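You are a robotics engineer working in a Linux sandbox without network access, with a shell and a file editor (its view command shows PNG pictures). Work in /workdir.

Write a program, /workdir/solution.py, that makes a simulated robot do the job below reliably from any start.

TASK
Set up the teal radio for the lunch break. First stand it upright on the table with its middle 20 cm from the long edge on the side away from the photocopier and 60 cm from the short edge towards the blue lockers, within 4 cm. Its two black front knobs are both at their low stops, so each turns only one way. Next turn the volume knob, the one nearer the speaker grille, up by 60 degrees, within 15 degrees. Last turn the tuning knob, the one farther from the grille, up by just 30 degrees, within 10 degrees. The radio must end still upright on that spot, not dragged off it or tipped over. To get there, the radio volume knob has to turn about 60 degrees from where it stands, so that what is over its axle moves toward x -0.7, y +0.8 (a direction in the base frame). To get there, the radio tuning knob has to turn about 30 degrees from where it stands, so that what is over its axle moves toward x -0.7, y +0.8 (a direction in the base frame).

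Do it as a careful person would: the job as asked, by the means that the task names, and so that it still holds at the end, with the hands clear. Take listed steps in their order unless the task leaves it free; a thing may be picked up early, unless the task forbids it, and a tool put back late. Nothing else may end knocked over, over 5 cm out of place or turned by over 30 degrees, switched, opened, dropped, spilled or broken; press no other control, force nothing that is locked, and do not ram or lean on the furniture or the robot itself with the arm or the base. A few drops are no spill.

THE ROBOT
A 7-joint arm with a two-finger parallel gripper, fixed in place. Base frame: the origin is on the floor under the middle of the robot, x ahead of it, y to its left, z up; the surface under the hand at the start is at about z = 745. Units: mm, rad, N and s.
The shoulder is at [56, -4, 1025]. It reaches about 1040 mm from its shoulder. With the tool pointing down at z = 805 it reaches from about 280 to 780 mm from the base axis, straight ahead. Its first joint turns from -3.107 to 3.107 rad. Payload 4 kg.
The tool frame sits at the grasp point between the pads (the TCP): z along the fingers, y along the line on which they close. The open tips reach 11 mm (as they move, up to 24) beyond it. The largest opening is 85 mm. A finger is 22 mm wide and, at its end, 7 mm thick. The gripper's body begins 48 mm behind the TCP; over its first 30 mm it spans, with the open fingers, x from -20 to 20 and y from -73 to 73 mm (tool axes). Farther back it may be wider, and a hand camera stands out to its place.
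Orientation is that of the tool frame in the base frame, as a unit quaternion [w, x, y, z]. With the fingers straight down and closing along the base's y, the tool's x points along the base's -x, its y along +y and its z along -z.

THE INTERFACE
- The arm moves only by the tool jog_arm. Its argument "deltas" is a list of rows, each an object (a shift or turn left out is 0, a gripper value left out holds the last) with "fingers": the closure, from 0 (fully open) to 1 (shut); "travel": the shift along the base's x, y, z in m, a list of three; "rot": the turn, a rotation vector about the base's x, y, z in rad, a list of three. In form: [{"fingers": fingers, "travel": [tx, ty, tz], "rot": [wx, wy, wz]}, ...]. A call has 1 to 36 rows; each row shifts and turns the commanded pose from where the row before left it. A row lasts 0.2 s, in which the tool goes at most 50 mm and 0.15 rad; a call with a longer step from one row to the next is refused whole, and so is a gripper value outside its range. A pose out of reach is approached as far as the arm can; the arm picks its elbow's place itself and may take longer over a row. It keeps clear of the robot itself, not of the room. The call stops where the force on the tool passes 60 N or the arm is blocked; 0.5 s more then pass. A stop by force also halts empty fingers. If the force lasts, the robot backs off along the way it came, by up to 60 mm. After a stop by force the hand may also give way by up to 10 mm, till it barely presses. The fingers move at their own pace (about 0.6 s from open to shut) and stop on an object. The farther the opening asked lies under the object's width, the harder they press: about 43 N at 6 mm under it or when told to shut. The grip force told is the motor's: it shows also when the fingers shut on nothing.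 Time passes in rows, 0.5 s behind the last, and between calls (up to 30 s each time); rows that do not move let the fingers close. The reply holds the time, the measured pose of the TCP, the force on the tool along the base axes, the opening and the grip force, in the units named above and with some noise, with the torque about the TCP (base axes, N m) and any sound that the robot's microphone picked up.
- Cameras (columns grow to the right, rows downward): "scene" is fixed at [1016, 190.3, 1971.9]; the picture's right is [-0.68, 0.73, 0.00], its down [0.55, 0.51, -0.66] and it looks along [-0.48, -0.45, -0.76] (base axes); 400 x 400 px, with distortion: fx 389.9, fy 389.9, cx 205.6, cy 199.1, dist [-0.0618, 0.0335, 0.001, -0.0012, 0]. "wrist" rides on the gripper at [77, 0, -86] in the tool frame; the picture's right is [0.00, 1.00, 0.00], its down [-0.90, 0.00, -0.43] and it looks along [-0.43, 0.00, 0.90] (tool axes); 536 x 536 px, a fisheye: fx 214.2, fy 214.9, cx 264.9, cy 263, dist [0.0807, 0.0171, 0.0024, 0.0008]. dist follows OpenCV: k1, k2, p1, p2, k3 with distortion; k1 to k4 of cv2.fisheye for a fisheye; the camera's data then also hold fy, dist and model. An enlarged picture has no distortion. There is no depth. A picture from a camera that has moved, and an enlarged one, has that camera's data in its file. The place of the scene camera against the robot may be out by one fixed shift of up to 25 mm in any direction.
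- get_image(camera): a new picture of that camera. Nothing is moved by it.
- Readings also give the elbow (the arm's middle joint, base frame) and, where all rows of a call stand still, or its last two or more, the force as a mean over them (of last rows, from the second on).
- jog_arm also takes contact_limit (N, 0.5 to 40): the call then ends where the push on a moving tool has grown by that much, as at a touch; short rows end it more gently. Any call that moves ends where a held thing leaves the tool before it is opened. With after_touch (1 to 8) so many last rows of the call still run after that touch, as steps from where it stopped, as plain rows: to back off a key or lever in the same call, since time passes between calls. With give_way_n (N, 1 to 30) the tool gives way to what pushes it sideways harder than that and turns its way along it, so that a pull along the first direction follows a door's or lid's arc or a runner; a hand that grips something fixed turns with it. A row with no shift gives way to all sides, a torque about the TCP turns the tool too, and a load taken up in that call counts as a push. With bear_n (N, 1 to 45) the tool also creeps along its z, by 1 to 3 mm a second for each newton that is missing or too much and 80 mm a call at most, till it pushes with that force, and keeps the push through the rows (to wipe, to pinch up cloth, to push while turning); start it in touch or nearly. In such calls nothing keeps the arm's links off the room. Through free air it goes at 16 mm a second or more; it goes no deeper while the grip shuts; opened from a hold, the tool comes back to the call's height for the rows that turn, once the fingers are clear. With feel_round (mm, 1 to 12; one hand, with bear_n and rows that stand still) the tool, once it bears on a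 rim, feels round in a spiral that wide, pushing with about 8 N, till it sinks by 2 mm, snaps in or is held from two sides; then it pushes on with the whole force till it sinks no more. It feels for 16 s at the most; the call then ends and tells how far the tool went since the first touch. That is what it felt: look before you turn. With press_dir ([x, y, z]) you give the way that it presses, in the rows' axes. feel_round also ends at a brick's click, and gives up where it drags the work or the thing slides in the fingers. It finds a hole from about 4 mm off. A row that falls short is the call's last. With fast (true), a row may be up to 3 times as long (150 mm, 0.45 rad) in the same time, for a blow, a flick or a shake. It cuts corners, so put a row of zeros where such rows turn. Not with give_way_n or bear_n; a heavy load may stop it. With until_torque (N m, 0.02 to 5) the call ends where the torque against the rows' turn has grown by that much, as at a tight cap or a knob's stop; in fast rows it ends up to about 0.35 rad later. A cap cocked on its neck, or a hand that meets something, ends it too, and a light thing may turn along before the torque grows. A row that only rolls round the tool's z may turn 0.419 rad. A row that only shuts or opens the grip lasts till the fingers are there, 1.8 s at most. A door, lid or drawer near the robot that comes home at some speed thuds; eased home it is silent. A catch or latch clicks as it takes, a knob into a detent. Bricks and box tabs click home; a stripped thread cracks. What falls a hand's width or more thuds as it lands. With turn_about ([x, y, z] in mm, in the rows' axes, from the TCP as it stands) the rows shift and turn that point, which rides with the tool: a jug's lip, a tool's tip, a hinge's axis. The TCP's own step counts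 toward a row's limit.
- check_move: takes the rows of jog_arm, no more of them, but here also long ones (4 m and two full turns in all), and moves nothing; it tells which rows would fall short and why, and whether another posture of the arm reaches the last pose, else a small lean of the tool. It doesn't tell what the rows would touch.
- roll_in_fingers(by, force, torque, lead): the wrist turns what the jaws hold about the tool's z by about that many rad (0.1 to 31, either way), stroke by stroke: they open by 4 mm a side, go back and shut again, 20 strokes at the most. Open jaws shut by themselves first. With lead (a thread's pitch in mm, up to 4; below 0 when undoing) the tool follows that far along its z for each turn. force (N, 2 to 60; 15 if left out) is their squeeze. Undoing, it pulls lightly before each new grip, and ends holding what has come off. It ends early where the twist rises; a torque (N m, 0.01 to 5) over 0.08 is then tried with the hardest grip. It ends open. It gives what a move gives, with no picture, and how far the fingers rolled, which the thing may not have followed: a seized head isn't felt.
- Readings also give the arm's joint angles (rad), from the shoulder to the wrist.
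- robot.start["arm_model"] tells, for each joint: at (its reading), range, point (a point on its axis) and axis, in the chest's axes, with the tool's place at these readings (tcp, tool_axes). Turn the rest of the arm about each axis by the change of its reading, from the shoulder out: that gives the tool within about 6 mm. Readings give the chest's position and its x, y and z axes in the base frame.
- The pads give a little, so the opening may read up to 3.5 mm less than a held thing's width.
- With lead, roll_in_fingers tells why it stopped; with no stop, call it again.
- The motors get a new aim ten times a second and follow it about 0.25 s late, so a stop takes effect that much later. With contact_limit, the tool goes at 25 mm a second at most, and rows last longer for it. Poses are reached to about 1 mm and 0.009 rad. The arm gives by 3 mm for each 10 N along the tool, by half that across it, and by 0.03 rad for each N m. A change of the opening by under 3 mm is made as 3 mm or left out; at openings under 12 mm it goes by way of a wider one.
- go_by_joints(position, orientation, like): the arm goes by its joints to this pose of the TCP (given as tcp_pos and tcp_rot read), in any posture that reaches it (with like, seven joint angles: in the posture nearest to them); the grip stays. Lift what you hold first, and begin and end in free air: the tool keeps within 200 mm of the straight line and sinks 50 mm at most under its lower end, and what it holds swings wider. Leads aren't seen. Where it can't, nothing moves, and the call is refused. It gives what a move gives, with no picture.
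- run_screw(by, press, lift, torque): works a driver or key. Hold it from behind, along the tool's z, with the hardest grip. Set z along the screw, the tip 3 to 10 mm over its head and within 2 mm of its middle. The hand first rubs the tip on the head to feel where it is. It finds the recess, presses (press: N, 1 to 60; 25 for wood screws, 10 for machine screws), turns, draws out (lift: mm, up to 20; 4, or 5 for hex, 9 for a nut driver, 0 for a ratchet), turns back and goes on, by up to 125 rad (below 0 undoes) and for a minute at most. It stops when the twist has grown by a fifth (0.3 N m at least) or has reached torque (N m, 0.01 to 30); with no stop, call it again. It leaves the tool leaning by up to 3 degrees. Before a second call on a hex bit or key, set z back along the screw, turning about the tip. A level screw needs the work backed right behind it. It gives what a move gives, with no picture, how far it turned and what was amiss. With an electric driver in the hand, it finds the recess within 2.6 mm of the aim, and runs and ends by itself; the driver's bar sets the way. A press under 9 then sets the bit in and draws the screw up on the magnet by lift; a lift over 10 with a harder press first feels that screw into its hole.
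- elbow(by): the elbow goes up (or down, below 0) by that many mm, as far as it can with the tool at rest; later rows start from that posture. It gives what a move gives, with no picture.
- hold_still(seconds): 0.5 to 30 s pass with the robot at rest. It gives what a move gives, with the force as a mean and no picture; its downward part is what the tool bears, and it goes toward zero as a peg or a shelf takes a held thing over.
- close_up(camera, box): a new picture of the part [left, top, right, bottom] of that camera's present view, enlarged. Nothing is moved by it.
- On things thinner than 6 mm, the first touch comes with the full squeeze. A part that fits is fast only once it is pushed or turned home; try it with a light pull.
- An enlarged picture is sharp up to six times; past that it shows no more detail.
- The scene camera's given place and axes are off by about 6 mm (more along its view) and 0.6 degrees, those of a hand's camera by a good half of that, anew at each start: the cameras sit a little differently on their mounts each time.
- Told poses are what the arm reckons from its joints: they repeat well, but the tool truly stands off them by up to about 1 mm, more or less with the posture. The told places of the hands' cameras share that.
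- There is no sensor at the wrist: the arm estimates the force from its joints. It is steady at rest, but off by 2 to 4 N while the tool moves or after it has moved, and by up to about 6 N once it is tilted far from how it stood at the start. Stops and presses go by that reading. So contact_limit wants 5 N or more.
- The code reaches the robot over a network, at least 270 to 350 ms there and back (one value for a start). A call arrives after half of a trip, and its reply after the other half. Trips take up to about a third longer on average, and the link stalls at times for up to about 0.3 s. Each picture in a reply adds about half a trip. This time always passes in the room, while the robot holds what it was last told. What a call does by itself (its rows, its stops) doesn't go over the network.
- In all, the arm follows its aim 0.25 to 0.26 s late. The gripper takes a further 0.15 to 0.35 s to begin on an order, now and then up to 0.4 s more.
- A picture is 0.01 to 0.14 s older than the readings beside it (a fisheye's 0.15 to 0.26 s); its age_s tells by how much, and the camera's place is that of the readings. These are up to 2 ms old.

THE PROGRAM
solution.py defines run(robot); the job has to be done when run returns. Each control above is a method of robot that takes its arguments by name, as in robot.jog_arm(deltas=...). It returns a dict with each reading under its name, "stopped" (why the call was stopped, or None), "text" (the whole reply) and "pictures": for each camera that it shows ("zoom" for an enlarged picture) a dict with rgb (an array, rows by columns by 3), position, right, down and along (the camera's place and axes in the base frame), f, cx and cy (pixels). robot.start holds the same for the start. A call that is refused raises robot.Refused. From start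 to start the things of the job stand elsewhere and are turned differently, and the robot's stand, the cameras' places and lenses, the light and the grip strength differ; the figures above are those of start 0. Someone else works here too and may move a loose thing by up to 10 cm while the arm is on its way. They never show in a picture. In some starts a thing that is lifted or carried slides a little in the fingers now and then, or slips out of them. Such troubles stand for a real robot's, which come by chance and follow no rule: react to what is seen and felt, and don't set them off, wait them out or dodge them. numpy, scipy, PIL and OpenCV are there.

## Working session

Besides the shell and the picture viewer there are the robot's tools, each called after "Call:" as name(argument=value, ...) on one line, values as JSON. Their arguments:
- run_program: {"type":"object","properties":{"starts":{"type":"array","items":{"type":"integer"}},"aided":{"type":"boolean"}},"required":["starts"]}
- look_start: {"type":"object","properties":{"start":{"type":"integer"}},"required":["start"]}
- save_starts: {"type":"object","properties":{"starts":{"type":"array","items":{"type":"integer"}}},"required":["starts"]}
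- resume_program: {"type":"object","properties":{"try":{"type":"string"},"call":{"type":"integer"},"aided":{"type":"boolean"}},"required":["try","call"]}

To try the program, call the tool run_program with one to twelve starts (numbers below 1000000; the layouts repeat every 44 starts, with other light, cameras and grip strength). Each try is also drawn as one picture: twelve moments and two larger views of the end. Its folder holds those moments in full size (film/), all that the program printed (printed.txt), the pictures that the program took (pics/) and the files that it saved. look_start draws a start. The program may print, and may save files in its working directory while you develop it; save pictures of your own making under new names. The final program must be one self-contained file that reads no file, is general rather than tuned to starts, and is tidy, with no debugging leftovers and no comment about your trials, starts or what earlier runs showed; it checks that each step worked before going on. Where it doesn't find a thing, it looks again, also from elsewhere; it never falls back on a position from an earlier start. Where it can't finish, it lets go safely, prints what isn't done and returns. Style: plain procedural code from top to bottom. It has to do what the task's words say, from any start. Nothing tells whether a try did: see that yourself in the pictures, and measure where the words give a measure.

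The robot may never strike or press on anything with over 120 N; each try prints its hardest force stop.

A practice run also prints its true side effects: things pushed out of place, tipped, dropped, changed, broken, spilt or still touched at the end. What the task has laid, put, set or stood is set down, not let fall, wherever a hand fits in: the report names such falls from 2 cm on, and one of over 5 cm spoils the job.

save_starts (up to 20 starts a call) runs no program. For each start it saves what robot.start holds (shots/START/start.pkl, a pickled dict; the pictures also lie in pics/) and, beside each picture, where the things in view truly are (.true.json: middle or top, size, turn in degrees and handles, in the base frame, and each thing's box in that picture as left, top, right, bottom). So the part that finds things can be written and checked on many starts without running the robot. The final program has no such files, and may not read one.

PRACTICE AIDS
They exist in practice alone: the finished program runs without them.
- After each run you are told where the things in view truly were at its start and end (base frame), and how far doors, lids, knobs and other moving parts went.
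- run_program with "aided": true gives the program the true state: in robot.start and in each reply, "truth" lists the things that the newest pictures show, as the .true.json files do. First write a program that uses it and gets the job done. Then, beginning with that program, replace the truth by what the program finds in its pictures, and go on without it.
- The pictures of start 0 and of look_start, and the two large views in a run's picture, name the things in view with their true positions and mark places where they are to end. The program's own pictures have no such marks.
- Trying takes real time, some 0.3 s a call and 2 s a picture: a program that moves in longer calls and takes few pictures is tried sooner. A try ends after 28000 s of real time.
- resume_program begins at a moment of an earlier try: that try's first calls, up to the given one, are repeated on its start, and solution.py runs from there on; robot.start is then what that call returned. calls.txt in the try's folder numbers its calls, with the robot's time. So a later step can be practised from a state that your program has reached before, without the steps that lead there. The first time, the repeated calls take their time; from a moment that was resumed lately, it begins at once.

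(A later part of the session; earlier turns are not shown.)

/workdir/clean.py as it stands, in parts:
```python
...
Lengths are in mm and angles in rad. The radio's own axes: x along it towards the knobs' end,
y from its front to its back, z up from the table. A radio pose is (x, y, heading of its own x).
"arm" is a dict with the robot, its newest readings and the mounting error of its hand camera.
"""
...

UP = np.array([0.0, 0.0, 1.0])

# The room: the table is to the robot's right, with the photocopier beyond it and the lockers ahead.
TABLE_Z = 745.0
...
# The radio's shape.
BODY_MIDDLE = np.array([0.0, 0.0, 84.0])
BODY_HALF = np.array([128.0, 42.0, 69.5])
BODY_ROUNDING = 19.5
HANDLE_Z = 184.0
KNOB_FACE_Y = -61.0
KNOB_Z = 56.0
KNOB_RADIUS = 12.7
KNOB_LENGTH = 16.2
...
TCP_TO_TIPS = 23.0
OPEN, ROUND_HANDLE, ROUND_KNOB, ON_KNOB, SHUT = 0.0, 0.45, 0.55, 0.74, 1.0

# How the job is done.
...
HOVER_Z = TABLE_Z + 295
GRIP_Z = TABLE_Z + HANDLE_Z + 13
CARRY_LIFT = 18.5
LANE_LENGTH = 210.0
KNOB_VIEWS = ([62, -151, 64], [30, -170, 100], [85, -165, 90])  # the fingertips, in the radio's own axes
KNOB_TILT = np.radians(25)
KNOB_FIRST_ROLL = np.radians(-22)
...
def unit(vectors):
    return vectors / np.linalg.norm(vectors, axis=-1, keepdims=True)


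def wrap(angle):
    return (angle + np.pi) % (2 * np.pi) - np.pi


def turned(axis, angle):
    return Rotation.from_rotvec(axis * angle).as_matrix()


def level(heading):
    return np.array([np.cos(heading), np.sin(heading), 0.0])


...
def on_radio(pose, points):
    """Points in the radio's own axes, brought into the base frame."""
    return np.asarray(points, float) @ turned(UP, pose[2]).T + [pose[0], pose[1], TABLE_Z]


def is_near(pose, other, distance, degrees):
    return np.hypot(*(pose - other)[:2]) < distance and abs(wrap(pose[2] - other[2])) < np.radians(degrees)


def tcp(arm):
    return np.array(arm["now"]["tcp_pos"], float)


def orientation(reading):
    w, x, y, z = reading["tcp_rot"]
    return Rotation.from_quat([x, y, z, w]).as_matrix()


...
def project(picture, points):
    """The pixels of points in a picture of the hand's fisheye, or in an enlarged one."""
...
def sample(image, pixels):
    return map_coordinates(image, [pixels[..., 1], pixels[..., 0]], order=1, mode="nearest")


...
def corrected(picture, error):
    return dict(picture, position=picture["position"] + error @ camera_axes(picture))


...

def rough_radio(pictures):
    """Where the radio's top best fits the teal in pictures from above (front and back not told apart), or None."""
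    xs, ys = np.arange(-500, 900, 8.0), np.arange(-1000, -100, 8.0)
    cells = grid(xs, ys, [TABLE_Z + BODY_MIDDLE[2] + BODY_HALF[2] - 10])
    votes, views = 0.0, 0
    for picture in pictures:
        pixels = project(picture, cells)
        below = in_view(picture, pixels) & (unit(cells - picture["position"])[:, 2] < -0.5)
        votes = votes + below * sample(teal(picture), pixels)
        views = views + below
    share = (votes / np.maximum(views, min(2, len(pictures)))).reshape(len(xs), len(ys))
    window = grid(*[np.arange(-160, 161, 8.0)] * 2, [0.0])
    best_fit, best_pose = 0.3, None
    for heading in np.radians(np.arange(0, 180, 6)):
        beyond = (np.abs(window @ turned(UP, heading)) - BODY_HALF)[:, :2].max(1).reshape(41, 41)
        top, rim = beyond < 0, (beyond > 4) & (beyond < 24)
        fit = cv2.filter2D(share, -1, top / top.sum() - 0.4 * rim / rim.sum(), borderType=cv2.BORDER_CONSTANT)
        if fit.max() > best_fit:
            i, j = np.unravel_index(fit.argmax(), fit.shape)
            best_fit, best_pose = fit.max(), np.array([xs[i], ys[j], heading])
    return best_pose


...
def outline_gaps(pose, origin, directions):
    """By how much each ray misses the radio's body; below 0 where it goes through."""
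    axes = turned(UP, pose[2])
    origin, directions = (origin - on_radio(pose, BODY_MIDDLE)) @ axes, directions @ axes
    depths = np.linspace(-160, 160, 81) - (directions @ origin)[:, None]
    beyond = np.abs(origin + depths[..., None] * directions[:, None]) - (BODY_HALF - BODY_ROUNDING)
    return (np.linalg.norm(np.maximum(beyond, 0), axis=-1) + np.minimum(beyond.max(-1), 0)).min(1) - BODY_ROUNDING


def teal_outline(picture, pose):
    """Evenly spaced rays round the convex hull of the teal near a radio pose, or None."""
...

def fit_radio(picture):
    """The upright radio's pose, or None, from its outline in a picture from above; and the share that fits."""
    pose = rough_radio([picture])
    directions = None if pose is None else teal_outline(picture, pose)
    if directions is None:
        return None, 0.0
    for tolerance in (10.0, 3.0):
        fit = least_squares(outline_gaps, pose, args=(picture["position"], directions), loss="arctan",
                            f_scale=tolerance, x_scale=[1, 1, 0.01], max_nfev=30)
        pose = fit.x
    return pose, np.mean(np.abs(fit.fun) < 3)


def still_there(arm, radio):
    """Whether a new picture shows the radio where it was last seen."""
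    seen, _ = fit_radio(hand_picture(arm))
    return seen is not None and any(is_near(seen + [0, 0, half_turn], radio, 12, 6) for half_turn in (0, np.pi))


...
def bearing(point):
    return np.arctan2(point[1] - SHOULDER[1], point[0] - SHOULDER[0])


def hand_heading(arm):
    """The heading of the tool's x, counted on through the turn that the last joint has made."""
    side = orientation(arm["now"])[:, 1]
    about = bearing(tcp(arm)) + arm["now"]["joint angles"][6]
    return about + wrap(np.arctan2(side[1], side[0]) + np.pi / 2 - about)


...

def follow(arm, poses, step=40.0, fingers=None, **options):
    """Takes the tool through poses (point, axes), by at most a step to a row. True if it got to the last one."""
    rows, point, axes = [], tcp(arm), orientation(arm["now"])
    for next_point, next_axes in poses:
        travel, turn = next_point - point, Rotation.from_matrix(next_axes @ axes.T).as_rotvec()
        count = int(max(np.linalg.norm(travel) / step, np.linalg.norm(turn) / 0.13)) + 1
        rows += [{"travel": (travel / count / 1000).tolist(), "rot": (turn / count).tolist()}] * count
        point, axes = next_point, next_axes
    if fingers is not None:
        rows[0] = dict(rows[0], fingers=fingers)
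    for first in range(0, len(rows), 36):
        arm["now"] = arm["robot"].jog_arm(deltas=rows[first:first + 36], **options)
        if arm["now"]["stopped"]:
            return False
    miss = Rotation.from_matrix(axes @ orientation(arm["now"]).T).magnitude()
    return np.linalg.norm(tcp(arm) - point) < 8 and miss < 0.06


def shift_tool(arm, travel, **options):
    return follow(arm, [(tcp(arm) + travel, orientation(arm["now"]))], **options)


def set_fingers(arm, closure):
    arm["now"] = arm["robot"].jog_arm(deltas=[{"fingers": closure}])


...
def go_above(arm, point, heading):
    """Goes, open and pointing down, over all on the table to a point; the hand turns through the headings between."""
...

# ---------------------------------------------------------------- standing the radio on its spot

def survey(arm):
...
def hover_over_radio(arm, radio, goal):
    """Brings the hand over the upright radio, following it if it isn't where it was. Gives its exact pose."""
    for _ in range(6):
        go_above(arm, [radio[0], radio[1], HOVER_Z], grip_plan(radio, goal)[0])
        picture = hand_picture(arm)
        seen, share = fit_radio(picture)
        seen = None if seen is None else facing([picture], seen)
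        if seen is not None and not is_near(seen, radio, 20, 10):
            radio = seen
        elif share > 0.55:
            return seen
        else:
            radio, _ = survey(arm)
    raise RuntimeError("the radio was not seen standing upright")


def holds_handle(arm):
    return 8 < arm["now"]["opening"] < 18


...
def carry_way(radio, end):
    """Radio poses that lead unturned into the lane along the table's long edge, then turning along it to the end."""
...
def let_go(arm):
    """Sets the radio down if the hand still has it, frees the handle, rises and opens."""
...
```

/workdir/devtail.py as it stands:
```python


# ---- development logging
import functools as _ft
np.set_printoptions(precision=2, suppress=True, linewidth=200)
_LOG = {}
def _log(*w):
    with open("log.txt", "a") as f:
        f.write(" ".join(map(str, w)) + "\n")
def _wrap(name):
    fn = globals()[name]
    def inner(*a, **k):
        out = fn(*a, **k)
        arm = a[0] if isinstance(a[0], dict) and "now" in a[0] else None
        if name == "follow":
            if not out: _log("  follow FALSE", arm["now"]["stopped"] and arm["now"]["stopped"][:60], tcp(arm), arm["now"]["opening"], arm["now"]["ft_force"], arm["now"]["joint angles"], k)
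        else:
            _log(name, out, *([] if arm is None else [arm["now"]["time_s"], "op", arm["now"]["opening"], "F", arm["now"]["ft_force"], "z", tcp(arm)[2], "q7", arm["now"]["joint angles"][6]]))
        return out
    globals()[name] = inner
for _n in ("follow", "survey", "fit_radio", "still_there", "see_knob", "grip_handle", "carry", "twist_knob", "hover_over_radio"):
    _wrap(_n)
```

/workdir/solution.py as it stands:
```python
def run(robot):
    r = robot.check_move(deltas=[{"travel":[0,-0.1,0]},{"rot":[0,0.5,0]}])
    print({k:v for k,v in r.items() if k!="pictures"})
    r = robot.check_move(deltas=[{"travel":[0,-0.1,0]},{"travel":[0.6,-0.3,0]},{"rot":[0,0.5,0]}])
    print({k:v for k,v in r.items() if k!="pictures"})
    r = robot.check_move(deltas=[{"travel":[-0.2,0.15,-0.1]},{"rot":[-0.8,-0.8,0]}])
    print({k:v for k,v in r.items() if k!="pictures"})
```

Call:
resume_program(try="runs/015_start218", call=8, aided=true)

```text
start 218: the program ran to its end; ended at 19 s after 3 calls; force stops 0; side effects: none; picture: runs/022_start218/film.png
truly, at the start (base frame, mm): radio middle [396.0, -456.0, 841.0], turned 6.0 degrees; radio volume knob middle [453.0, -501.0, 801.0], turned to 0.0 degrees (shut 0.0, open 270.0); radio tuning knob middle [500.0, -496.0, 801.0], turned to 0.0 degrees (shut 0.0, open 270.0); empty lime can middle [600.0, -370.0, 806.0], turned -90.0 degrees
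truly, at the end (base frame, mm): radio middle [396.0, -456.0, 841.0], turned 6.0 degrees; radio volume knob middle [453.0, -501.0, 801.0], turned to 0.0 degrees (shut 0.0, open 270.0); radio tuning knob middle [500.0, -496.0, 801.0], turned to 0.0 degrees (shut 0.0, open 270.0); empty lime can middle [600.0, -370.0, 806.0], turned -90.0 degrees; pepper mill middle [280.0, -680.0, 835.0], turned -90.0 degrees; paper cup middle [670.0, -550.0, 790.0], turned -90.0 degrees; salt shaker middle [200.0, -670.0, 789.0], turned -90.0 degrees; bread roll middle [555.0, -700.0, 772.0]; bread tray middle [610.0, -700.0, 757.0], turned -90.0 degrees; sugar pourer middle [100.0, -690.0, 812.0], turned -90.0 degrees; muffin middle [665.0, -705.0, 786.0], turned -90.0 degrees; orange mug middle [400.0, -839.0, 793.0], turned -90.0 degrees
truly, parts that move: radio volume knob turns from 0 (shut) to 270 (open) degrees: 0 at the start, 0 to 0 on the way, 0 at the end; radio tuning knob turns from 0 (shut) to 270 (open) degrees: 0 at the start, 0 to 0 on the way, 0 at the end
.0, 799.0]]}]}
{'stopped': None, 'text': 'would fall short: row 2 (row 2: joint 4 at its end (1 is at the shoulder); short by 0.0 mm and 0.489 rad; no clear posture reaches the last pose from here; it does with the tool turned by [0.384, 0.192, 0.297] rad about the base axes)', 'would fall short': 'row 2 (row 2: joint 4 at its end (1 is at the shoulder); short by 0.0 mm and 0.489 rad; no clear posture reaches the last pose from here; it does with the tool turned by [0.384, 0.192, 0.297] rad about the base axes)', 'truth': [{'name': 'radio', 'centre': [396.0, -456.0, 841.0], 'size': [260.0, 86.0, 192.0], 'yaw': 6.0, 'tilt': 0, 'foot_top_z': [745.0, 937.0], 'handles': [[396.0, -456.0, 929.0]]}, {'name': 'radio volume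 knob', 'centre': [453.0, -501.0, 801.0], 'handles': [[453.0, -503.0, 801.0]], 'moves': 'turns', 'axis': [-0.11, 0.99, 0.0], 'pivot': [452.0, -493.0, 801.0], 'now': 0.0, 'shut_open': [0.0, 270.0]}, {'name': 'radio tuning knob', 'centre': [500.0, -496.0, 801.0], 'handles': [[500.0, -498.0, 801.0]], 'moves': 'turns', 'axis': [-0.11, 0.99, 0.0], 'pivot': [499.0, -488.0, 801.0], 'now': 0.0, 'shut_open': [0.0, 270.0]}, {'name': 'empty lime can', 'centre': [600.0, -370.0, 806.0], 'size': [66.0, 66.0, 122.0], 'yaw': -90.0, 'tilt': 0, 'foot_top_z': [745.0, 867.0]}, {'name': 'pepper mill', 'centre': [280.0, -680.0, 835.0], 'size': [56.0, 56.0, 180.0], 'yaw': -90.0, 'tilt': 0, 'foot_top_z': [745.0, 925.0]}, {'name': 'paper cup', 'centre': [670.0, -550.0, 790.0], 'size': [79.0, 75.0, 90.0], 'yaw': -90.0, 'tilt': 0, 'foot_top_z': [745.0, 835.0]}, {'name': 'salt shaker', 'centre': [200.0, -670.0, 789.0], 'size': [42.0, 42.0, 88.0], 'yaw': -90.0, 'tilt': 0, 'foot_top_z': [745.0, 833.0]}, {'name': 'bread roll', 'centre': [555.0, -700.0, 772.0], 'corners': [[599.0, -688.0, 766.0], [544.0, -658.0, 761.0], [511.0, -713.0, 765.0], [566.0, -743.0, 767.0]], 'top_z': 803.0}, {'name': 'bread tray', 'centre': [610.0, -700.0, 757.0], 'size': [130.0, 230.0, 25.0], 'yaw': -90.0, 'tilt': 0, 'foot_top_z': [745.0, 770.0]}, {'name': 'sugar pourer', 'centre': [100.0, -690.0, 812.0], 'size': [68.0, 68.0, 135.0], 'yaw': -90.0, 'tilt': 0, 'foot_top_z': [745.0, 880.0]}, {'name': 'muffin', 'centre': [665.0, -705.0, 786.0], 'size': [75.0, 75.0, 75.0], 'yaw': -90.0, 'tilt': 0, 'foot_top_z': [749.0, 824.0]}, {'name': 'orange mug', 'centre': [400.0, -839.0, 793.0], 'size': [117.0, 78.0, 95.0], 'yaw': -90.0, 'tilt': 0, 'foot_top_z': [745.0, 840.0], 'handles': [[400.0, -890.0, 799.0]]}]}
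```

```bash
cd /workdir && python - <<'E'
s=open('clean_v1.py').read()
def rep(a,b,n=1):
    global s
    assert s.count(a)==n,(a,s.count(a)); s=s.replace(a,b)

rep('''y from its front to its back, z up from the table. A radio pose is (x, y, heading of its own x).
''','''y from its front to its back, z up from its feet. A radio pose is (x, y, heading of its own x);
that of a fallen radio goes on with how far its middle has sunk and its turns about its own x and z.
''')
rep('''UP = np.array([0.0, 0.0, 1.0])
''','''X_AXIS, Y_AXIS, UP = np.eye(3)
''')
rep('''HANDLE_Z = 184.0
''','''HANDLE_Z = 184.0
BACK_FEET = np.array([[-103.0, 25.0, 4.0], [103.0, 25.0, 4.0]])
FRONT_TIPPING_EDGE = np.array([0.0, -35.0, 8.0])
''')
rep('''OPEN, ROUND_HANDLE, ROUND_KNOB, ON_KNOB, SHUT = 0.0, 0.45, 0.55, 0.74, 1.0
''','''OPEN, ROUND_HANDLE, ROUND_KNOB, UNDER_HANDLE, ON_KNOB, SHUT = 0.0, 0.45, 0.55, 0.6, 0.74, 1.0
''')
rep('''LANE_LENGTH = 210.0
''','''LANE_LENGTH = 210.0
RIGHTING_LEANS = np.radians([[35, 0], [35, 20], [25, 0], [25, 20], [45, 0], [45, 20], [35, 35], [25, 35]])
''')
rep('''def is_near(pose''','''def body_at(pose):
    """The middle and the axes of the radio's body, standing or fallen."""
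    x, y, heading, sunk, tipped, rocked = np.append(pose, np.zeros(6 - len(pose)))
    axes = turned(UP, heading) @ turned(X_AXIS, tipped) @ turned(UP, rocked)
    return np.array([x, y, TABLE_Z + BODY_MIDDLE[2] - sunk]), axes


def is_near(pose''')
rep('''def rough_radio(pictures):
    """Where the radio's top best fits the teal in pictures from above (front and back not told apart), or None."""
''','''def rough_radio(pictures, half=BODY_HALF):
    """Where the top of a box of these half sizes best fits the teal in pictures from above, or None."""
''')
rep('''[TABLE_Z + BODY_MIDDLE[2] + BODY_HALF[2] - 10])''','''[TABLE_Z + 2 * half[2]])''')
rep('''(np.abs(window @ turned(UP, heading)) - BODY_HALF)''','''(np.abs(window @ turned(UP, heading)) - half)''')
rep('''    axes = turned(UP, pose[2])
    origin, directions = (origin - on_radio(pose, BODY_MIDDLE)) @ axes, directions @ axes
''','''    middle, axes = body_at(pose)
    origin, directions = (origin - middle) @ axes, directions @ axes
''')
a=s.index('def fit_radio(picture):'); b=s.index('def still_there')
s=s[:a]+'''def fit_outline(picture, pose):
    """The pose near a rough one that fits the radio's outline in a picture, or None; and the share that fits."""
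    directions = None if pose is None else teal_outline(picture, pose)
    if directions is None:
        return None, 0.0
    for tolerance in (10.0, 3.0):
        fit = least_squares(outline_gaps, pose, args=(picture["position"], directions), loss="arctan",
                            f_scale=tolerance, x_scale=[1, 1, 0.01, 1, 0.01, 0.01][:len(pose)], max_nfev=30)
        pose = fit.x
    return pose, np.mean(np.abs(fit.fun) < 3)


def fit_upright(picture):
    return fit_outline(picture, rough_radio([picture]))


def fit_fallen(picture):
    """The pose of the radio if it lies flat in a picture from above, else None. Its upper face counts as its back."""
    rough = rough_radio([picture], BODY_HALF[[0, 2, 1]])
    pose, share = fit_outline(picture, None if rough is None else np.append(rough, [FALLEN_BY, np.pi / 2, 0.0]))
    if share < 0.7 or abs(pose[3] - FALLEN_BY) > 20:
        return None
    choices = (pose, pose * [1, 1, 1, 1, -1, -1] + [0, 0, np.pi, 0, np.pi, 0])
    feet = [middle + (BACK_FEET - BODY_MIDDLE) @ axes.T for middle, axes in map(body_at, choices)]
    return choices[sample(picture["rgb"].mean(2), project(picture, np.array(feet))).sum(1).argmin()]


'''+s[b:]
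rep('fit_radio(','fit_upright(',2)
rep('''FRONT_TIPPING_EDGE =''','''FALLEN_BY = 33.0
FRONT_TIPPING_EDGE =''')
a=s.index('def follow(arm'); b=s.index('    if fingers is not None:')
s=s[:a]+'''def rows_through(arm, poses, step, turn_step):
    """The rows that take the tool from where it is through poses (point, axes), by at most these steps."""
    rows, point, axes = [], tcp(arm), orientation(arm["now"])
    for next_point, next_axes in poses:
        travel, turn = next_point - point, Rotation.from_matrix(next_axes @ axes.T).as_rotvec()
        count = int(max(np.linalg.norm(travel) / step, np.linalg.norm(turn) / turn_step)) + 1
        rows += [{"travel": (travel / count / 1000).tolist(), "rot": (turn / count).tolist()}] * count
        point, axes = next_point, next_axes
    return rows


def can_follow(arm, poses):
    reply = arm["robot"].check_move(deltas=rows_through(arm, poses, np.inf, np.inf))
    return not reply.get("would fall short")


def follow(arm, poses, step=40.0, fingers=None, **options):
    """Takes the tool through poses, by at most a step to a row. True if it got to the last one."""
    rows, (point, axes) = rows_through(arm, poses, step, 0.13), poses[-1]
'''+s[b:]
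rep('''# ---------------------------------------------------------------- standing the radio on its spot
''','''# ---------------------------------------------------------------- standing a fallen radio up

def righting_way(fallen, lean, skew, side):
    """The tool's poses: one clear of the fallen radio's handle, one on it, and the rest swinging the radio upright.

    The tool leans away from the body and, by the skew, along the handle; its camera is on the given side.
    """
    middle, axes = body_at(fallen)
    tool = axes @ turned(X_AXIS, lean) @ np.column_stack([side * X_AXIS, side * UP, -Y_AXIS]) @ turned(Y_AXIS, skew)
    grip = middle + (HANDLE_Z - BODY_MIDDLE[2]) * axes[:, 2] - (TCP_TO_TIPS - 13) * tool[:, 2]
    edge = middle + axes @ (FRONT_TIPPING_EDGE - BODY_MIDDLE)
    lowering = (TABLE_Z + FRONT_TIPPING_EDGE[2] + 6 - edge[2]) * UP
    way = [(grip - 110 * tool[:, 2], tool)]
    for part in np.linspace(0, 1, 21):
        swing = turned(unit(np.cross(axes[:, 2], UP)), part * np.arccos(axes[2, 2]))
        way.append((edge + part * lowering + swing @ (grip - edge), swing @ tool))
    return way


def reachable_righting(arm, fallen):
    """A way to right the radio that the arm can follow, with the hand brought above its beginning."""
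    handle, axes = righting_way(fallen, 0.0, 0.0, 1)[0]
    headings = fallen[2] + np.pi * np.arange(-3, 4)
    for heading in sorted(headings, key=lambda heading: abs(heading - bearing(handle)))[:2]:
        go_above(arm, [handle[0], handle[1], HOVER_Z], heading)
        for lean, skew in RIGHTING_LEANS:
            way = righting_way(fallen, lean, skew, np.sign(level(heading) @ axes[:, 0]))
            if can_follow(arm, way):
                return way
    raise RuntimeError("the radio has fallen with its handle out of reach")


def stand_up(arm, fallen):
    """Takes the fallen radio by its handle, swings it up about its lower edge and lets go. Gives about where it is."""
    go_above(arm, [fallen[0], fallen[1], HOVER_Z], hand_heading(arm))
    closer = fit_fallen(hand_picture(arm))
    if closer is None:
        return fallen[:3]
    clear, grip, *swing = reachable_righting(arm, closer)
    if follow(arm, [clear], step=25, fingers=UNDER_HANDLE) and follow(arm, [grip], step=5, contact_limit=10):
        set_fingers(arm, SHUT)
        if holds_handle(arm) and follow(arm, swing):
            shift_tool(arm, -14 * UP, step=4, contact_limit=9)
        set_fingers(arm, UNDER_HANDLE)
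    radio = np.append(tcp(arm)[:2], closer[2])
    shift_tool(arm, -60 * orientation(arm["now"])[:, 2], step=10)
    return radio


# ---------------------------------------------------------------- standing the radio on its spot
''')
rep('''        if seen is not None and not is_near(seen, radio, 20, 10):
''','''        fallen = None if share > 0.7 else fit_fallen(picture)
        if fallen is not None:
            radio = stand_up(arm, fallen)
        elif seen is not None and not is_near(seen, radio, 20, 10):
''')
rep("for _ in range(6):\n        go_above(arm, [radio[0]","for _ in range(10):\n        go_above(arm, [radio[0]")
rep('''BODY_MIDDLE = np.array([0.0, 0.0, 84.0])
BODY_HALF = np.array([128.0, 42.0, 69.5])
BODY_ROUNDING = 19.5''','''BODY_MIDDLE = np.array([0.0, 0.0, 81.0])
BODY_HALF = np.array([128.0, 43.0, 72.5])
BODY_ROUNDING = 21.0''')
open('clean.py','w').write(s)
d=open('devtail.py').read()
d=d.replace('"fit_radio",','"fit_upright", "fit_fallen", "can_follow", "stand_up",')
open('devtail.py','w').write(d)
E
cat > stage3.py <<'E'


# ---- staged: the radio is pushed over at a point of its carry
import pickle as _pk
_carry, _falls, _ff, _hp, _last = carry, [0], fit_fallen, hand_picture, {}
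FALLS = 2
def hand_picture(arm):
    reply = arm["robot"].get_image(camera="wrist")
    picture = corrected(reply["pictures"]["wrist"], arm["mount error"])
    true = [t for t in reply.get("truth", []) if t["name"] == "radio"]
    if true and tcp(arm)[2] > 930:
        if true[0]["tilt"] > 20: _log("  TRUE", true[0]["centre"], true[0]["yaw"], true[0]["tilt"], true[0]["handles"])
        _last["n"] = _last.get("n", 0) + 1
        _pk.dump((picture, true[0]), open(f"view{_last['n']:03d}.pkl", "wb"))
    return picture
def carry(arm, radio, end):
    if _falls[0] >= FALLS:
        return _carry(arm, radio, end)
    _falls[0] += 1
    rng = np.random.default_rng(int(abs(radio[0]) * 1000) + _falls[0])
    way = carry_way(radio, end)
    way = way[:rng.integers(1, len(way) + 1)]
    _cw = carry_way
    globals()["carry_way"] = lambda *a: way
    at = _carry(arm, radio, end)
    globals()["carry_way"] = _cw
    let_go(arm)
    at = hover_over_radio(arm, at, at)
    sign = rng.choice([-1, 1]); push = sign * turned(UP, at[2])[:, 1]
    p = np.array([at[0], at[1], GRIP_Z]) - 30 * push
    _log("STAGED FALL at", at[:2], np.degrees(at[2]), "on its", "back" if sign > 0 else "front",
         "direction from radial", np.degrees(wrap(np.arctan2(push[1], push[0]) - bearing(at))))
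    go_above(arm, p + 98 * UP, hand_heading(arm)); set_fingers(arm, SHUT)
    shift_tool(arm, -98 * UP, step=15); shift_tool(arm, 100 * push, step=12); shift_tool(arm, 30 * UP)
    return at
E
cat clean.py devtail.py stage3.py > solution.py; python -c "import solution"; sed -i 's/FALLS = 2/FALLS = 1/' solution.py
```

```text
(no output)
```

Call:
run_program(starts=[204,207,209], aided=true)

```text
start 204: the program ran to its end; ended at 229 s after 121 calls; force stops 0; side effects: none; picture: runs/023_start204/film.png
truly, at the start (base frame, mm): radio middle [353.0, -560.0, 841.0], turned -102.0 degrees; lunch table top [150.0, -600.0, 745.0], turned -90.0 degrees; radio volume knob middle [292.0, -601.0, 801.0], turned to 0.0 degrees (shut 0.0, open 270.0); radio tuning knob middle [283.0, -647.0, 801.0], turned to 0.0 degrees (shut 0.0, open 270.0); pepper mill middle [230.0, -630.0, 835.0], turned -90.0 degrees; salt shaker middle [150.0, -620.0, 789.0], turned -90.0 degrees; sugar pourer middle [50.0, -640.0, 812.0], turned -90.0 degrees; empty lime can middle [550.0, -320.0, 806.0], turned -90.0 degrees; bread roll middle [505.0, -650.0, 772.0]; orange mug middle [350.0, -789.0, 793.0], turned -90.0 degrees; paper cup middle [620.0, -500.0, 790.0], turned -90.0 degrees
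truly, at the end (base frame, mm): radio middle [148.0, -405.0, 841.0], turned -90.0 degrees; lunch table top [150.0, -600.0, 745.0], turned -90.0 degrees; radio volume knob middle [97.0, -458.0, 801.0], turned to 59.7 degrees (shut 0.0, open 270.0); radio tuning knob middle [97.0, -504.0, 801.0], turned to 29.2 degrees (shut 0.0, open 270.0); pepper mill middle [230.0, -630.0, 835.0], turned -90.0 degrees; salt shaker middle [150.0, -620.0, 789.0], turned -90.0 degrees; sugar pourer middle [50.0, -640.0, 812.0], turned -90.0 degrees
truly, parts that move: radio volume knob turns from 0 (shut) to 270 (open) degrees: 0 at the start, 0 to 59.8 on the way, 59.7 at the end; radio tuning knob turns from 0 (shut) to 270 (open) degrees: 0 at the start, 0 to 29.2 on the way, 29.2 at the end; label maker t key slides from 0 (shut) to 2 (open) mm: -0 at the start, -0 to -0 on the way, -0 at the end; label maker u key slides from 0 (shut) to 2 (open) mm: -0 at the start, -0 to -0 on the way, -0 at the end; label maker i key slides from 0 (shut) to 2 (open) mm: -0 at the start, -0 to -0 on the way, -0 at the end; label maker o key slides from 0 (shut) to 2 (open) mm: -0 at the start, -0 to -0 on the way, -0 at the end; label maker w key slides from 0 (shut) to 2 (open) mm: -0 at the start, -0 to -0 on the way, -0 at the end; label maker p key slides from 0 (shut) to 2 (open) mm: -0 at the start, -0 to -0 on the way, -0 at the end
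The radio stands on its spot, with both knobs turned up.

start 207: the program ran to its end; ended at 276 s after 234 calls; force stops 0; side effects: empty can tipped; empty can on the floor; table cup was pushed out of place; empty can was pushed out of place; picture: runs/023_start207/film.png
truly, at the start (base frame, mm): radio middle [438.0, -430.0, 841.0], turned -87.0 degrees; lunch table top [150.0, -650.0, 745.0], turned -90.0 degrees; radio volume knob middle [389.0, -485.0, 801.0], turned to 0.0 degrees (shut 0.0, open 270.0); radio tuning knob middle [392.0, -532.0, 801.0], turned to 0.0 degrees (shut 0.0, open 270.0); empty cherry can middle [-270.0, -350.0, 806.0], turned -40.0 degrees; sugar pourer middle [50.0, -690.0, 812.0], turned -90.0 degrees; salt shaker middle [150.0, -670.0, 789.0], turned -90.0 degrees; label maker q key middle [-298.0, -425.0, 774.0], slid to -0.0 (shut 0.0, open 2.0); pepper mill middle [230.0, -680.0, 835.0], turned -90.0 degrees; label maker w key middle [-298.0, -445.0, 774.0], slid to -0.0 (shut 0.0, open 2.0); label maker e key middle [-298.0, -465.0, 774.0], slid to -0.0 (shut 0.0, open 2.0); label maker r key middle [-298.0, -485.0, 774.0], slid to -0.0 (shut 0.0, open 2.0)
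truly, at the end (base frame, mm): radio middle [434.0, -447.0, 841.0], turned -86.0 degrees; lunch table top [150.0, -650.0, 745.0], turned -90.0 degrees; radio volume knob middle [387.0, -502.0, 801.0], turned to 0.0 degrees (shut 0.0, open 270.0); radio tuning knob middle [390.0, -549.0, 801.0], turned to 0.0 degrees (shut 0.0, open 270.0); pepper mill middle [230.0, -680.0, 835.0], turned -90.0 degrees; bread roll middle [505.0, -700.0, 772.0]; bread tray middle [560.0, -700.0, 757.0], turned -90.0 degrees; muffin middle [615.0, -705.0, 786.0], turned -90.0 degrees; salt shaker middle [150.0, -670.0, 789.0], turned -90.0 degrees
truly, parts that move: radio volume knob turns from 0 (shut) to 270 (open) degrees: 0 at the start, 0 to 0 on the way, 0 at the end; radio tuning knob turns from 0 (shut) to 270 (open) degrees: 0 at the start, 0 to 0 on the way, 0 at the end; label maker q key slides from 0 (shut) to 2 (open) mm: -0 at the start, -0 to -0 on the way, -0 at the end; label maker w key slides from 0 (shut) to 2 (open) mm: -0 at the start, -0 to -0 on the way, -0 at the end; label maker e key slides from 0 (shut) to 2 (open) mm: -0 at the start, -0 to -0 on the way, -0 at the end; label maker r key slides from 0 (shut) to 2 (open) mm: -0 at the start, -0 to -0 on the way, -0 at the end
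Not done: standing the radio on its spot, turning up the volume knob, turning up the tuning knob

start 209: the program ran to its end; ended at 180 s after 107 calls; force stops 0; side effects: none; picture: runs/023_start209/film.png
truly, at the start (base frame, mm): radio middle [200.0, -405.0, 841.0], turned -65.0 degrees; lunch table top [150.0, -650.0, 745.0], turned -90.0 degrees; radio volume knob middle [176.0, -474.0, 801.0], turned to 0.0 degrees (shut 0.0, open 270.0); radio tuning knob middle [196.0, -516.0, 801.0], turned to 0.0 degrees (shut 0.0, open 270.0); empty lime can middle [550.0, -370.0, 806.0], turned -90.0 degrees
truly, at the end (base frame, mm): radio middle [143.0, -451.0, 841.0], turned -91.0 degrees; lunch table top [150.0, -650.0, 745.0], turned -90.0 degrees; radio volume knob middle [91.0, -502.0, 801.0], turned to 60.0 degrees (shut 0.0, open 270.0); radio tuning knob middle [91.0, -549.0, 801.0], turned to 30.1 degrees (shut 0.0, open 270.0); pepper mill middle [230.0, -680.0, 835.0], turned -90.0 degrees; salt shaker middle [150.0, -670.0, 789.0], turned -90.0 degrees; sugar pourer middle [43.0, -701.0, 812.0], turned -79.0 degrees
truly, parts that move: radio volume knob turns from 0 (shut) to 270 (open) degrees: 0 at the start, 0 to 60 on the way, 60 at the end; radio tuning knob turns from 0 (shut) to 270 (open) degrees: 0 at the start, 0 to 30.1 on the way, 30.1 at the end; label maker t key slides from 0 (shut) to 2 (open) mm: -0 at the start, -0 to -0 on the way, -0 at the end; label maker y key slides from 0 (shut) to 2 (open) mm: -0 at the start, -0 to -0 on the way, -0 at the end; label maker r key slides from 0 (shut) to 2 (open) mm: -0 at the start, -0 to -0 on the way, -0 at the end; label maker u key slides from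 0 (shut) to 2 (open) mm: -0 at the start, -0 to -0 on the way, -0 at the end; label maker i key slides from 0 (shut) to 2 (open) mm: -0 at the start, -0 to -0 on the way, -0 at the end; label maker o key slides from 0 (shut) to 2 (open) mm: -0 at the start, -0 to -0 on the way, -0 at the end
The radio stands on its spot, with both knobs turned up.
```

```bash
cd /workdir && for s in 204 207 209; do echo == $s; sed -n '/STAGED/,$p' runs/023_start$s/log.txt | sed 's/np.float64//g;s/array//g' | grep -v see_knob | head -28 | cut -c1-230; done
```

```text
== 204
STAGED FALL at [ 352.86 -500.46] -101.31986957743645 on its back direction from radial 48.34467954951929
  TRUE [464.0, -516.0, 813.0] -106.0 72 [[545.0, -539.0, 840.0]]
fit_upright (([ 443.98, -543.1 ,    1.29]), (0.39080459770114945))
fit_fallen [ 449.83 -514.11    1.3    16.57    1.26   -0.  ]
  TRUE [464.0, -516.0, 813.0] -106.0 72 [[545.0, -539.0, 840.0]]
fit_fallen None
stand_up [ 449.83 -514.11    1.3 ] 54.6 op 85.1 F [2.0, -0.2, -0.7] z 1041.2 q7 -0.911
  TRUE [464.0, -516.0, 813.0] -106.0 72 [[545.0, -539.0, 840.0]]
fit_upright (([ 479.59, -526.61,    1.18]), (0.32))
fit_fallen None
  TRUE [464.0, -516.0, 813.0] -106.0 72 [[545.0, -539.0, 840.0]]
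fit_upright (([ 479.81, -549.05,    1.38]), (0.3216374269005848))
fit_fallen None
  TRUE [464.0, -516.0, 813.0] -106.0 72 [[545.0, -539.0, 840.0]]
fit_upright (([ 473.76, -549.98,    1.19]), (0.35119047619047616))
fit_fallen [ 449.99 -515.26    1.29   15.34    1.23    0.  ]
  TRUE [464.0, -516.0, 813.0] -106.0 72 [[545.0, -539.0, 840.0]]
fit_fallen None
stand_up [ 449.99 -515.26    1.29] 76.0 op 85.1 F [0.8, -0.7, -0.1] z 1039.9 q7 -0.899
  TRUE [464.0, -516.0, 813.0] -106.0 72 [[545.0, -539.0, 840.0]]
fit_upright (([ 484.74, -528.96,    1.27]), (0.2655367231638418))
fit_fallen None
  TRUE [464.0, -516.0, 813.0] -106.0 72 [[545.0, -539.0, 840.0]]
fit_upright (([ 490.45, -518.77,    1.34]), (0.3058823529411765))
fit_fallen None
  TRUE [464.0, -516.0, 813.0] -106.0 72 [[545.0, -539.0, 840.0]]
fit_upright (([ 499.64, -493.9 ,    1.29]), (0.31016042780748665))
fit_fallen None
== 207
STAGED FALL at [ 397.38 -441.25] -87.50617896151425 on its back direction from radial 55.09261635842627
  TRUE [530.0, -435.0, 788.0] -86.0 90 [[618.0, -429.0, 788.0]]
fit_upright (([ 491.05, -481.94,    1.66]), (0.36075949367088606))
fit_fallen [ 518.15 -437.93    1.65   38.39    1.57    0.02]
  TRUE [530.0, -435.0, 788.0] -86.0 90 [[618.0, -429.0, 788.0]]
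fit_fallen [ 515.5  -436.69    1.63   37.15    1.57   -0.  ]
can_follow False 55.7 op 84.7 F [0.4, 0.3, -2.6] z 1040.8 q7 -0.951
can_follow False 55.7 op 84.7 F [0.4, 0.3, -2.6] z 1040.8 q7 -0.951
can_follow False 55.7 op 84.7 F [0.4, 0.3, -2.6] z 1040.8 q7 -0.951
can_follow False 55.7 op 84.7 F [0.4, 0.3, -2.6] z 1040.8 q7 -0.951
can_follow False 55.7 op 84.7 F [0.4, 0.3, -2.6] z 1040.8 q7 -0.951
can_follow False 55.7 op 84.7 F [0.4, 0.3, -2.6] z 1040.8 q7 -0.951
can_follow False 55.7 op 84.7 F [0.4, 0.3, -2.6] z 1040.8 q7 -0.951
can_follow True 55.7 op 84.7 F [0.4, 0.3, -2.6] z 1040.8 q7 -0.951
  follow FALSE stopped in row 23: the force on the tool changed by as much  [ 621.9 -422.2  802.6] 34.3 [0.9, 0.7, 1.6] [-0.351, 1.29, -0.012, 0.637, 0.757, 1.395, -1.227] {'step': 5, 'contact_limit': 10}
stand_up [ 621.9  -422.2     1.63] 69.6 op 34.3 F [0.7, 2.3, -1.8] z 844.6 q7 -1.208
  TRUE [529.0, -438.0, 788.0] -86.0 90 [[616.0, -432.0, 788.0]]
fit_upright (([ 466.96, -509.85,    0.03]), (0.4214876033057851))
fit_fallen [ 515.98 -438.41    1.63   32.51    1.53   -0.02]
  TRUE [529.0, -438.0, 788.0] -86.0 90 [[616.0, -432.0, 788.0]]
fit_fallen [ 514.33 -439.82    1.63   36.82    1.56    0.  ]
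can_follow False 78.7 op 85.1 F [1.8, 1.2, 0.4] z 1040.4 q7 -0.927
can_follow False 78.7 op 85.1 F [1.8, 1.2, 0.4] z 1040.4 q7 -0.927
can_follow False 78.7 op 85.1 F [1.8, 1.2, 0.4] z 1040.4 q7 -0.927
can_follow False 78.7 op 85.1 F [1.8, 1.2, 0.4] z 1040.4 q7 -0.927
can_follow False 78.7 op 85.1 F [1.8, 1.2, 0.4] z 1040.4 q7 -0.927
can_follow False 78.7 op 85.1 F [1.8, 1.2, 0.4] z 1040.4 q7 -0.927
can_follow False 78.7 op 85.1 F [1.8, 1.2, 0.4] z 1040.4 q7 -0.927
== 209
STAGED FALL at [ 202.57 -453.7 ] -64.3424887239127 on its front direction from radial -81.78672635024218
  TRUE [48.0, -517.0, 799.0] -69.0 93 [[-34.0, -549.0, 795.0]]
fit_upright (([  87.94, -494.21,    1.93]), (0.4394904458598726))
fit_fallen [  64.31 -512.17    5.08   23.27    1.61    0.07]
  TRUE [48.0, -517.0, 799.0] -69.0 93 [[-34.0, -549.0, 795.0]]
fit_fallen [  64.98 -512.32    5.09   23.95    1.61    0.07]
can_follow True 60.6 op 85.2 F [1.2, -2.9, 1.4] z 1040.7 q7 0.522
  follow FALSE stopped in row 4: the force on the tool changed by as much a [ 172.5 -469.3  938.9] 12.0 [-0.2, -1.0, -8.4] [-0.63, 0.723, 0.293, 1.663, 0.789, 1.201, -0.705] {'step': 4, 'contact_limit': 9}
stand_up [ 173.5  -469.7     5.09] 80.2 op 34.4 F [0.2, -2.2, -1.0] z 974.0 q7 -0.661
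fit_upright (([ 160.06, -470.06,    1.97]), (0.9814814814814815))
hover_over_radio [ 160.06 -470.06   -1.17] 84.6 op 85.2 F [-0.9, -0.7, 3.3] z 1039.7 q7 0.182
fit_upright (([ 160.36, -470.06,    1.97]), (0.9487179487179487))
still_there True 86.6 op 85.2 F [0.2, -1.9, 2.0] z 981.9 q7 0.241
fit_upright (([ 160.41, -470.32,    1.97]), (0.9955357142857143))
still_there True 91.9 op 47.2 F [0.5, -0.5, 1.5] z 941.0 q7 0.23
grip_handle True 94.8 op 11.6 F [-0.9, -0.4, 2.7] z 941.4 q7 0.23
  follow FALSE stopped in row 4: the held thing left the tool; the commande [ 155.9 -453.7  959.9] 0.0 [0.0, -2.2, 0.9] [-1.283, 0.443, 0.119, 1.574, -0.051, 1.131, 0.129] {}
carry [ 155.9  -453.7    -1.28] 98.2 op 0.0 F [0.0, -2.2, 0.9] z 959.9 q7 0.129
fit_upright (([ 160.13, -463.67,    1.93]), (0.9090909090909091))
hover_over_radio [ 160.13 -463.67   -1.21] 103.4 op 85.2 F [0.5, -2.5, 2.0] z 1039.8 q7 0.134
fit_upright (([ 160.35, -463.11,    1.93]), (0.9396984924623115))
still_there True 105.5 op 85.2 F [-0.8, -2.1, 0.7] z 981.5 q7 0.194
fit_upright (([ 160.54, -463.19,    1.93]), (0.9866666666666667))
still_there True 110.4 op 47.2 F [0.4, -3.0, 2.0] z 941.6 q7 0.201
grip_handle True 113.3 op 11.6 F [-0.8, -2.5, 0.9] z 942.3 q7 0.206
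carry [ 146.7  -454.9    -1.57] 117.1 op 11.6 F [-0.1, -3.1, -10.2] z 960.6 q7 -0.098
  follow FALSE stopped in row 6: the force on the tool changed by as much a [ 145.8 -454.2  942.3] 11.6 [-0.7, -0.1, -7.3] [-1.241, 0.457, 0.215, 1.621, -0.108, 1.073, -0.089] {'step': 4, 'contact_limit': 9}
fit_upright (([ 146.3 , -453.37,    1.57]), (0.9817073170731707))
```

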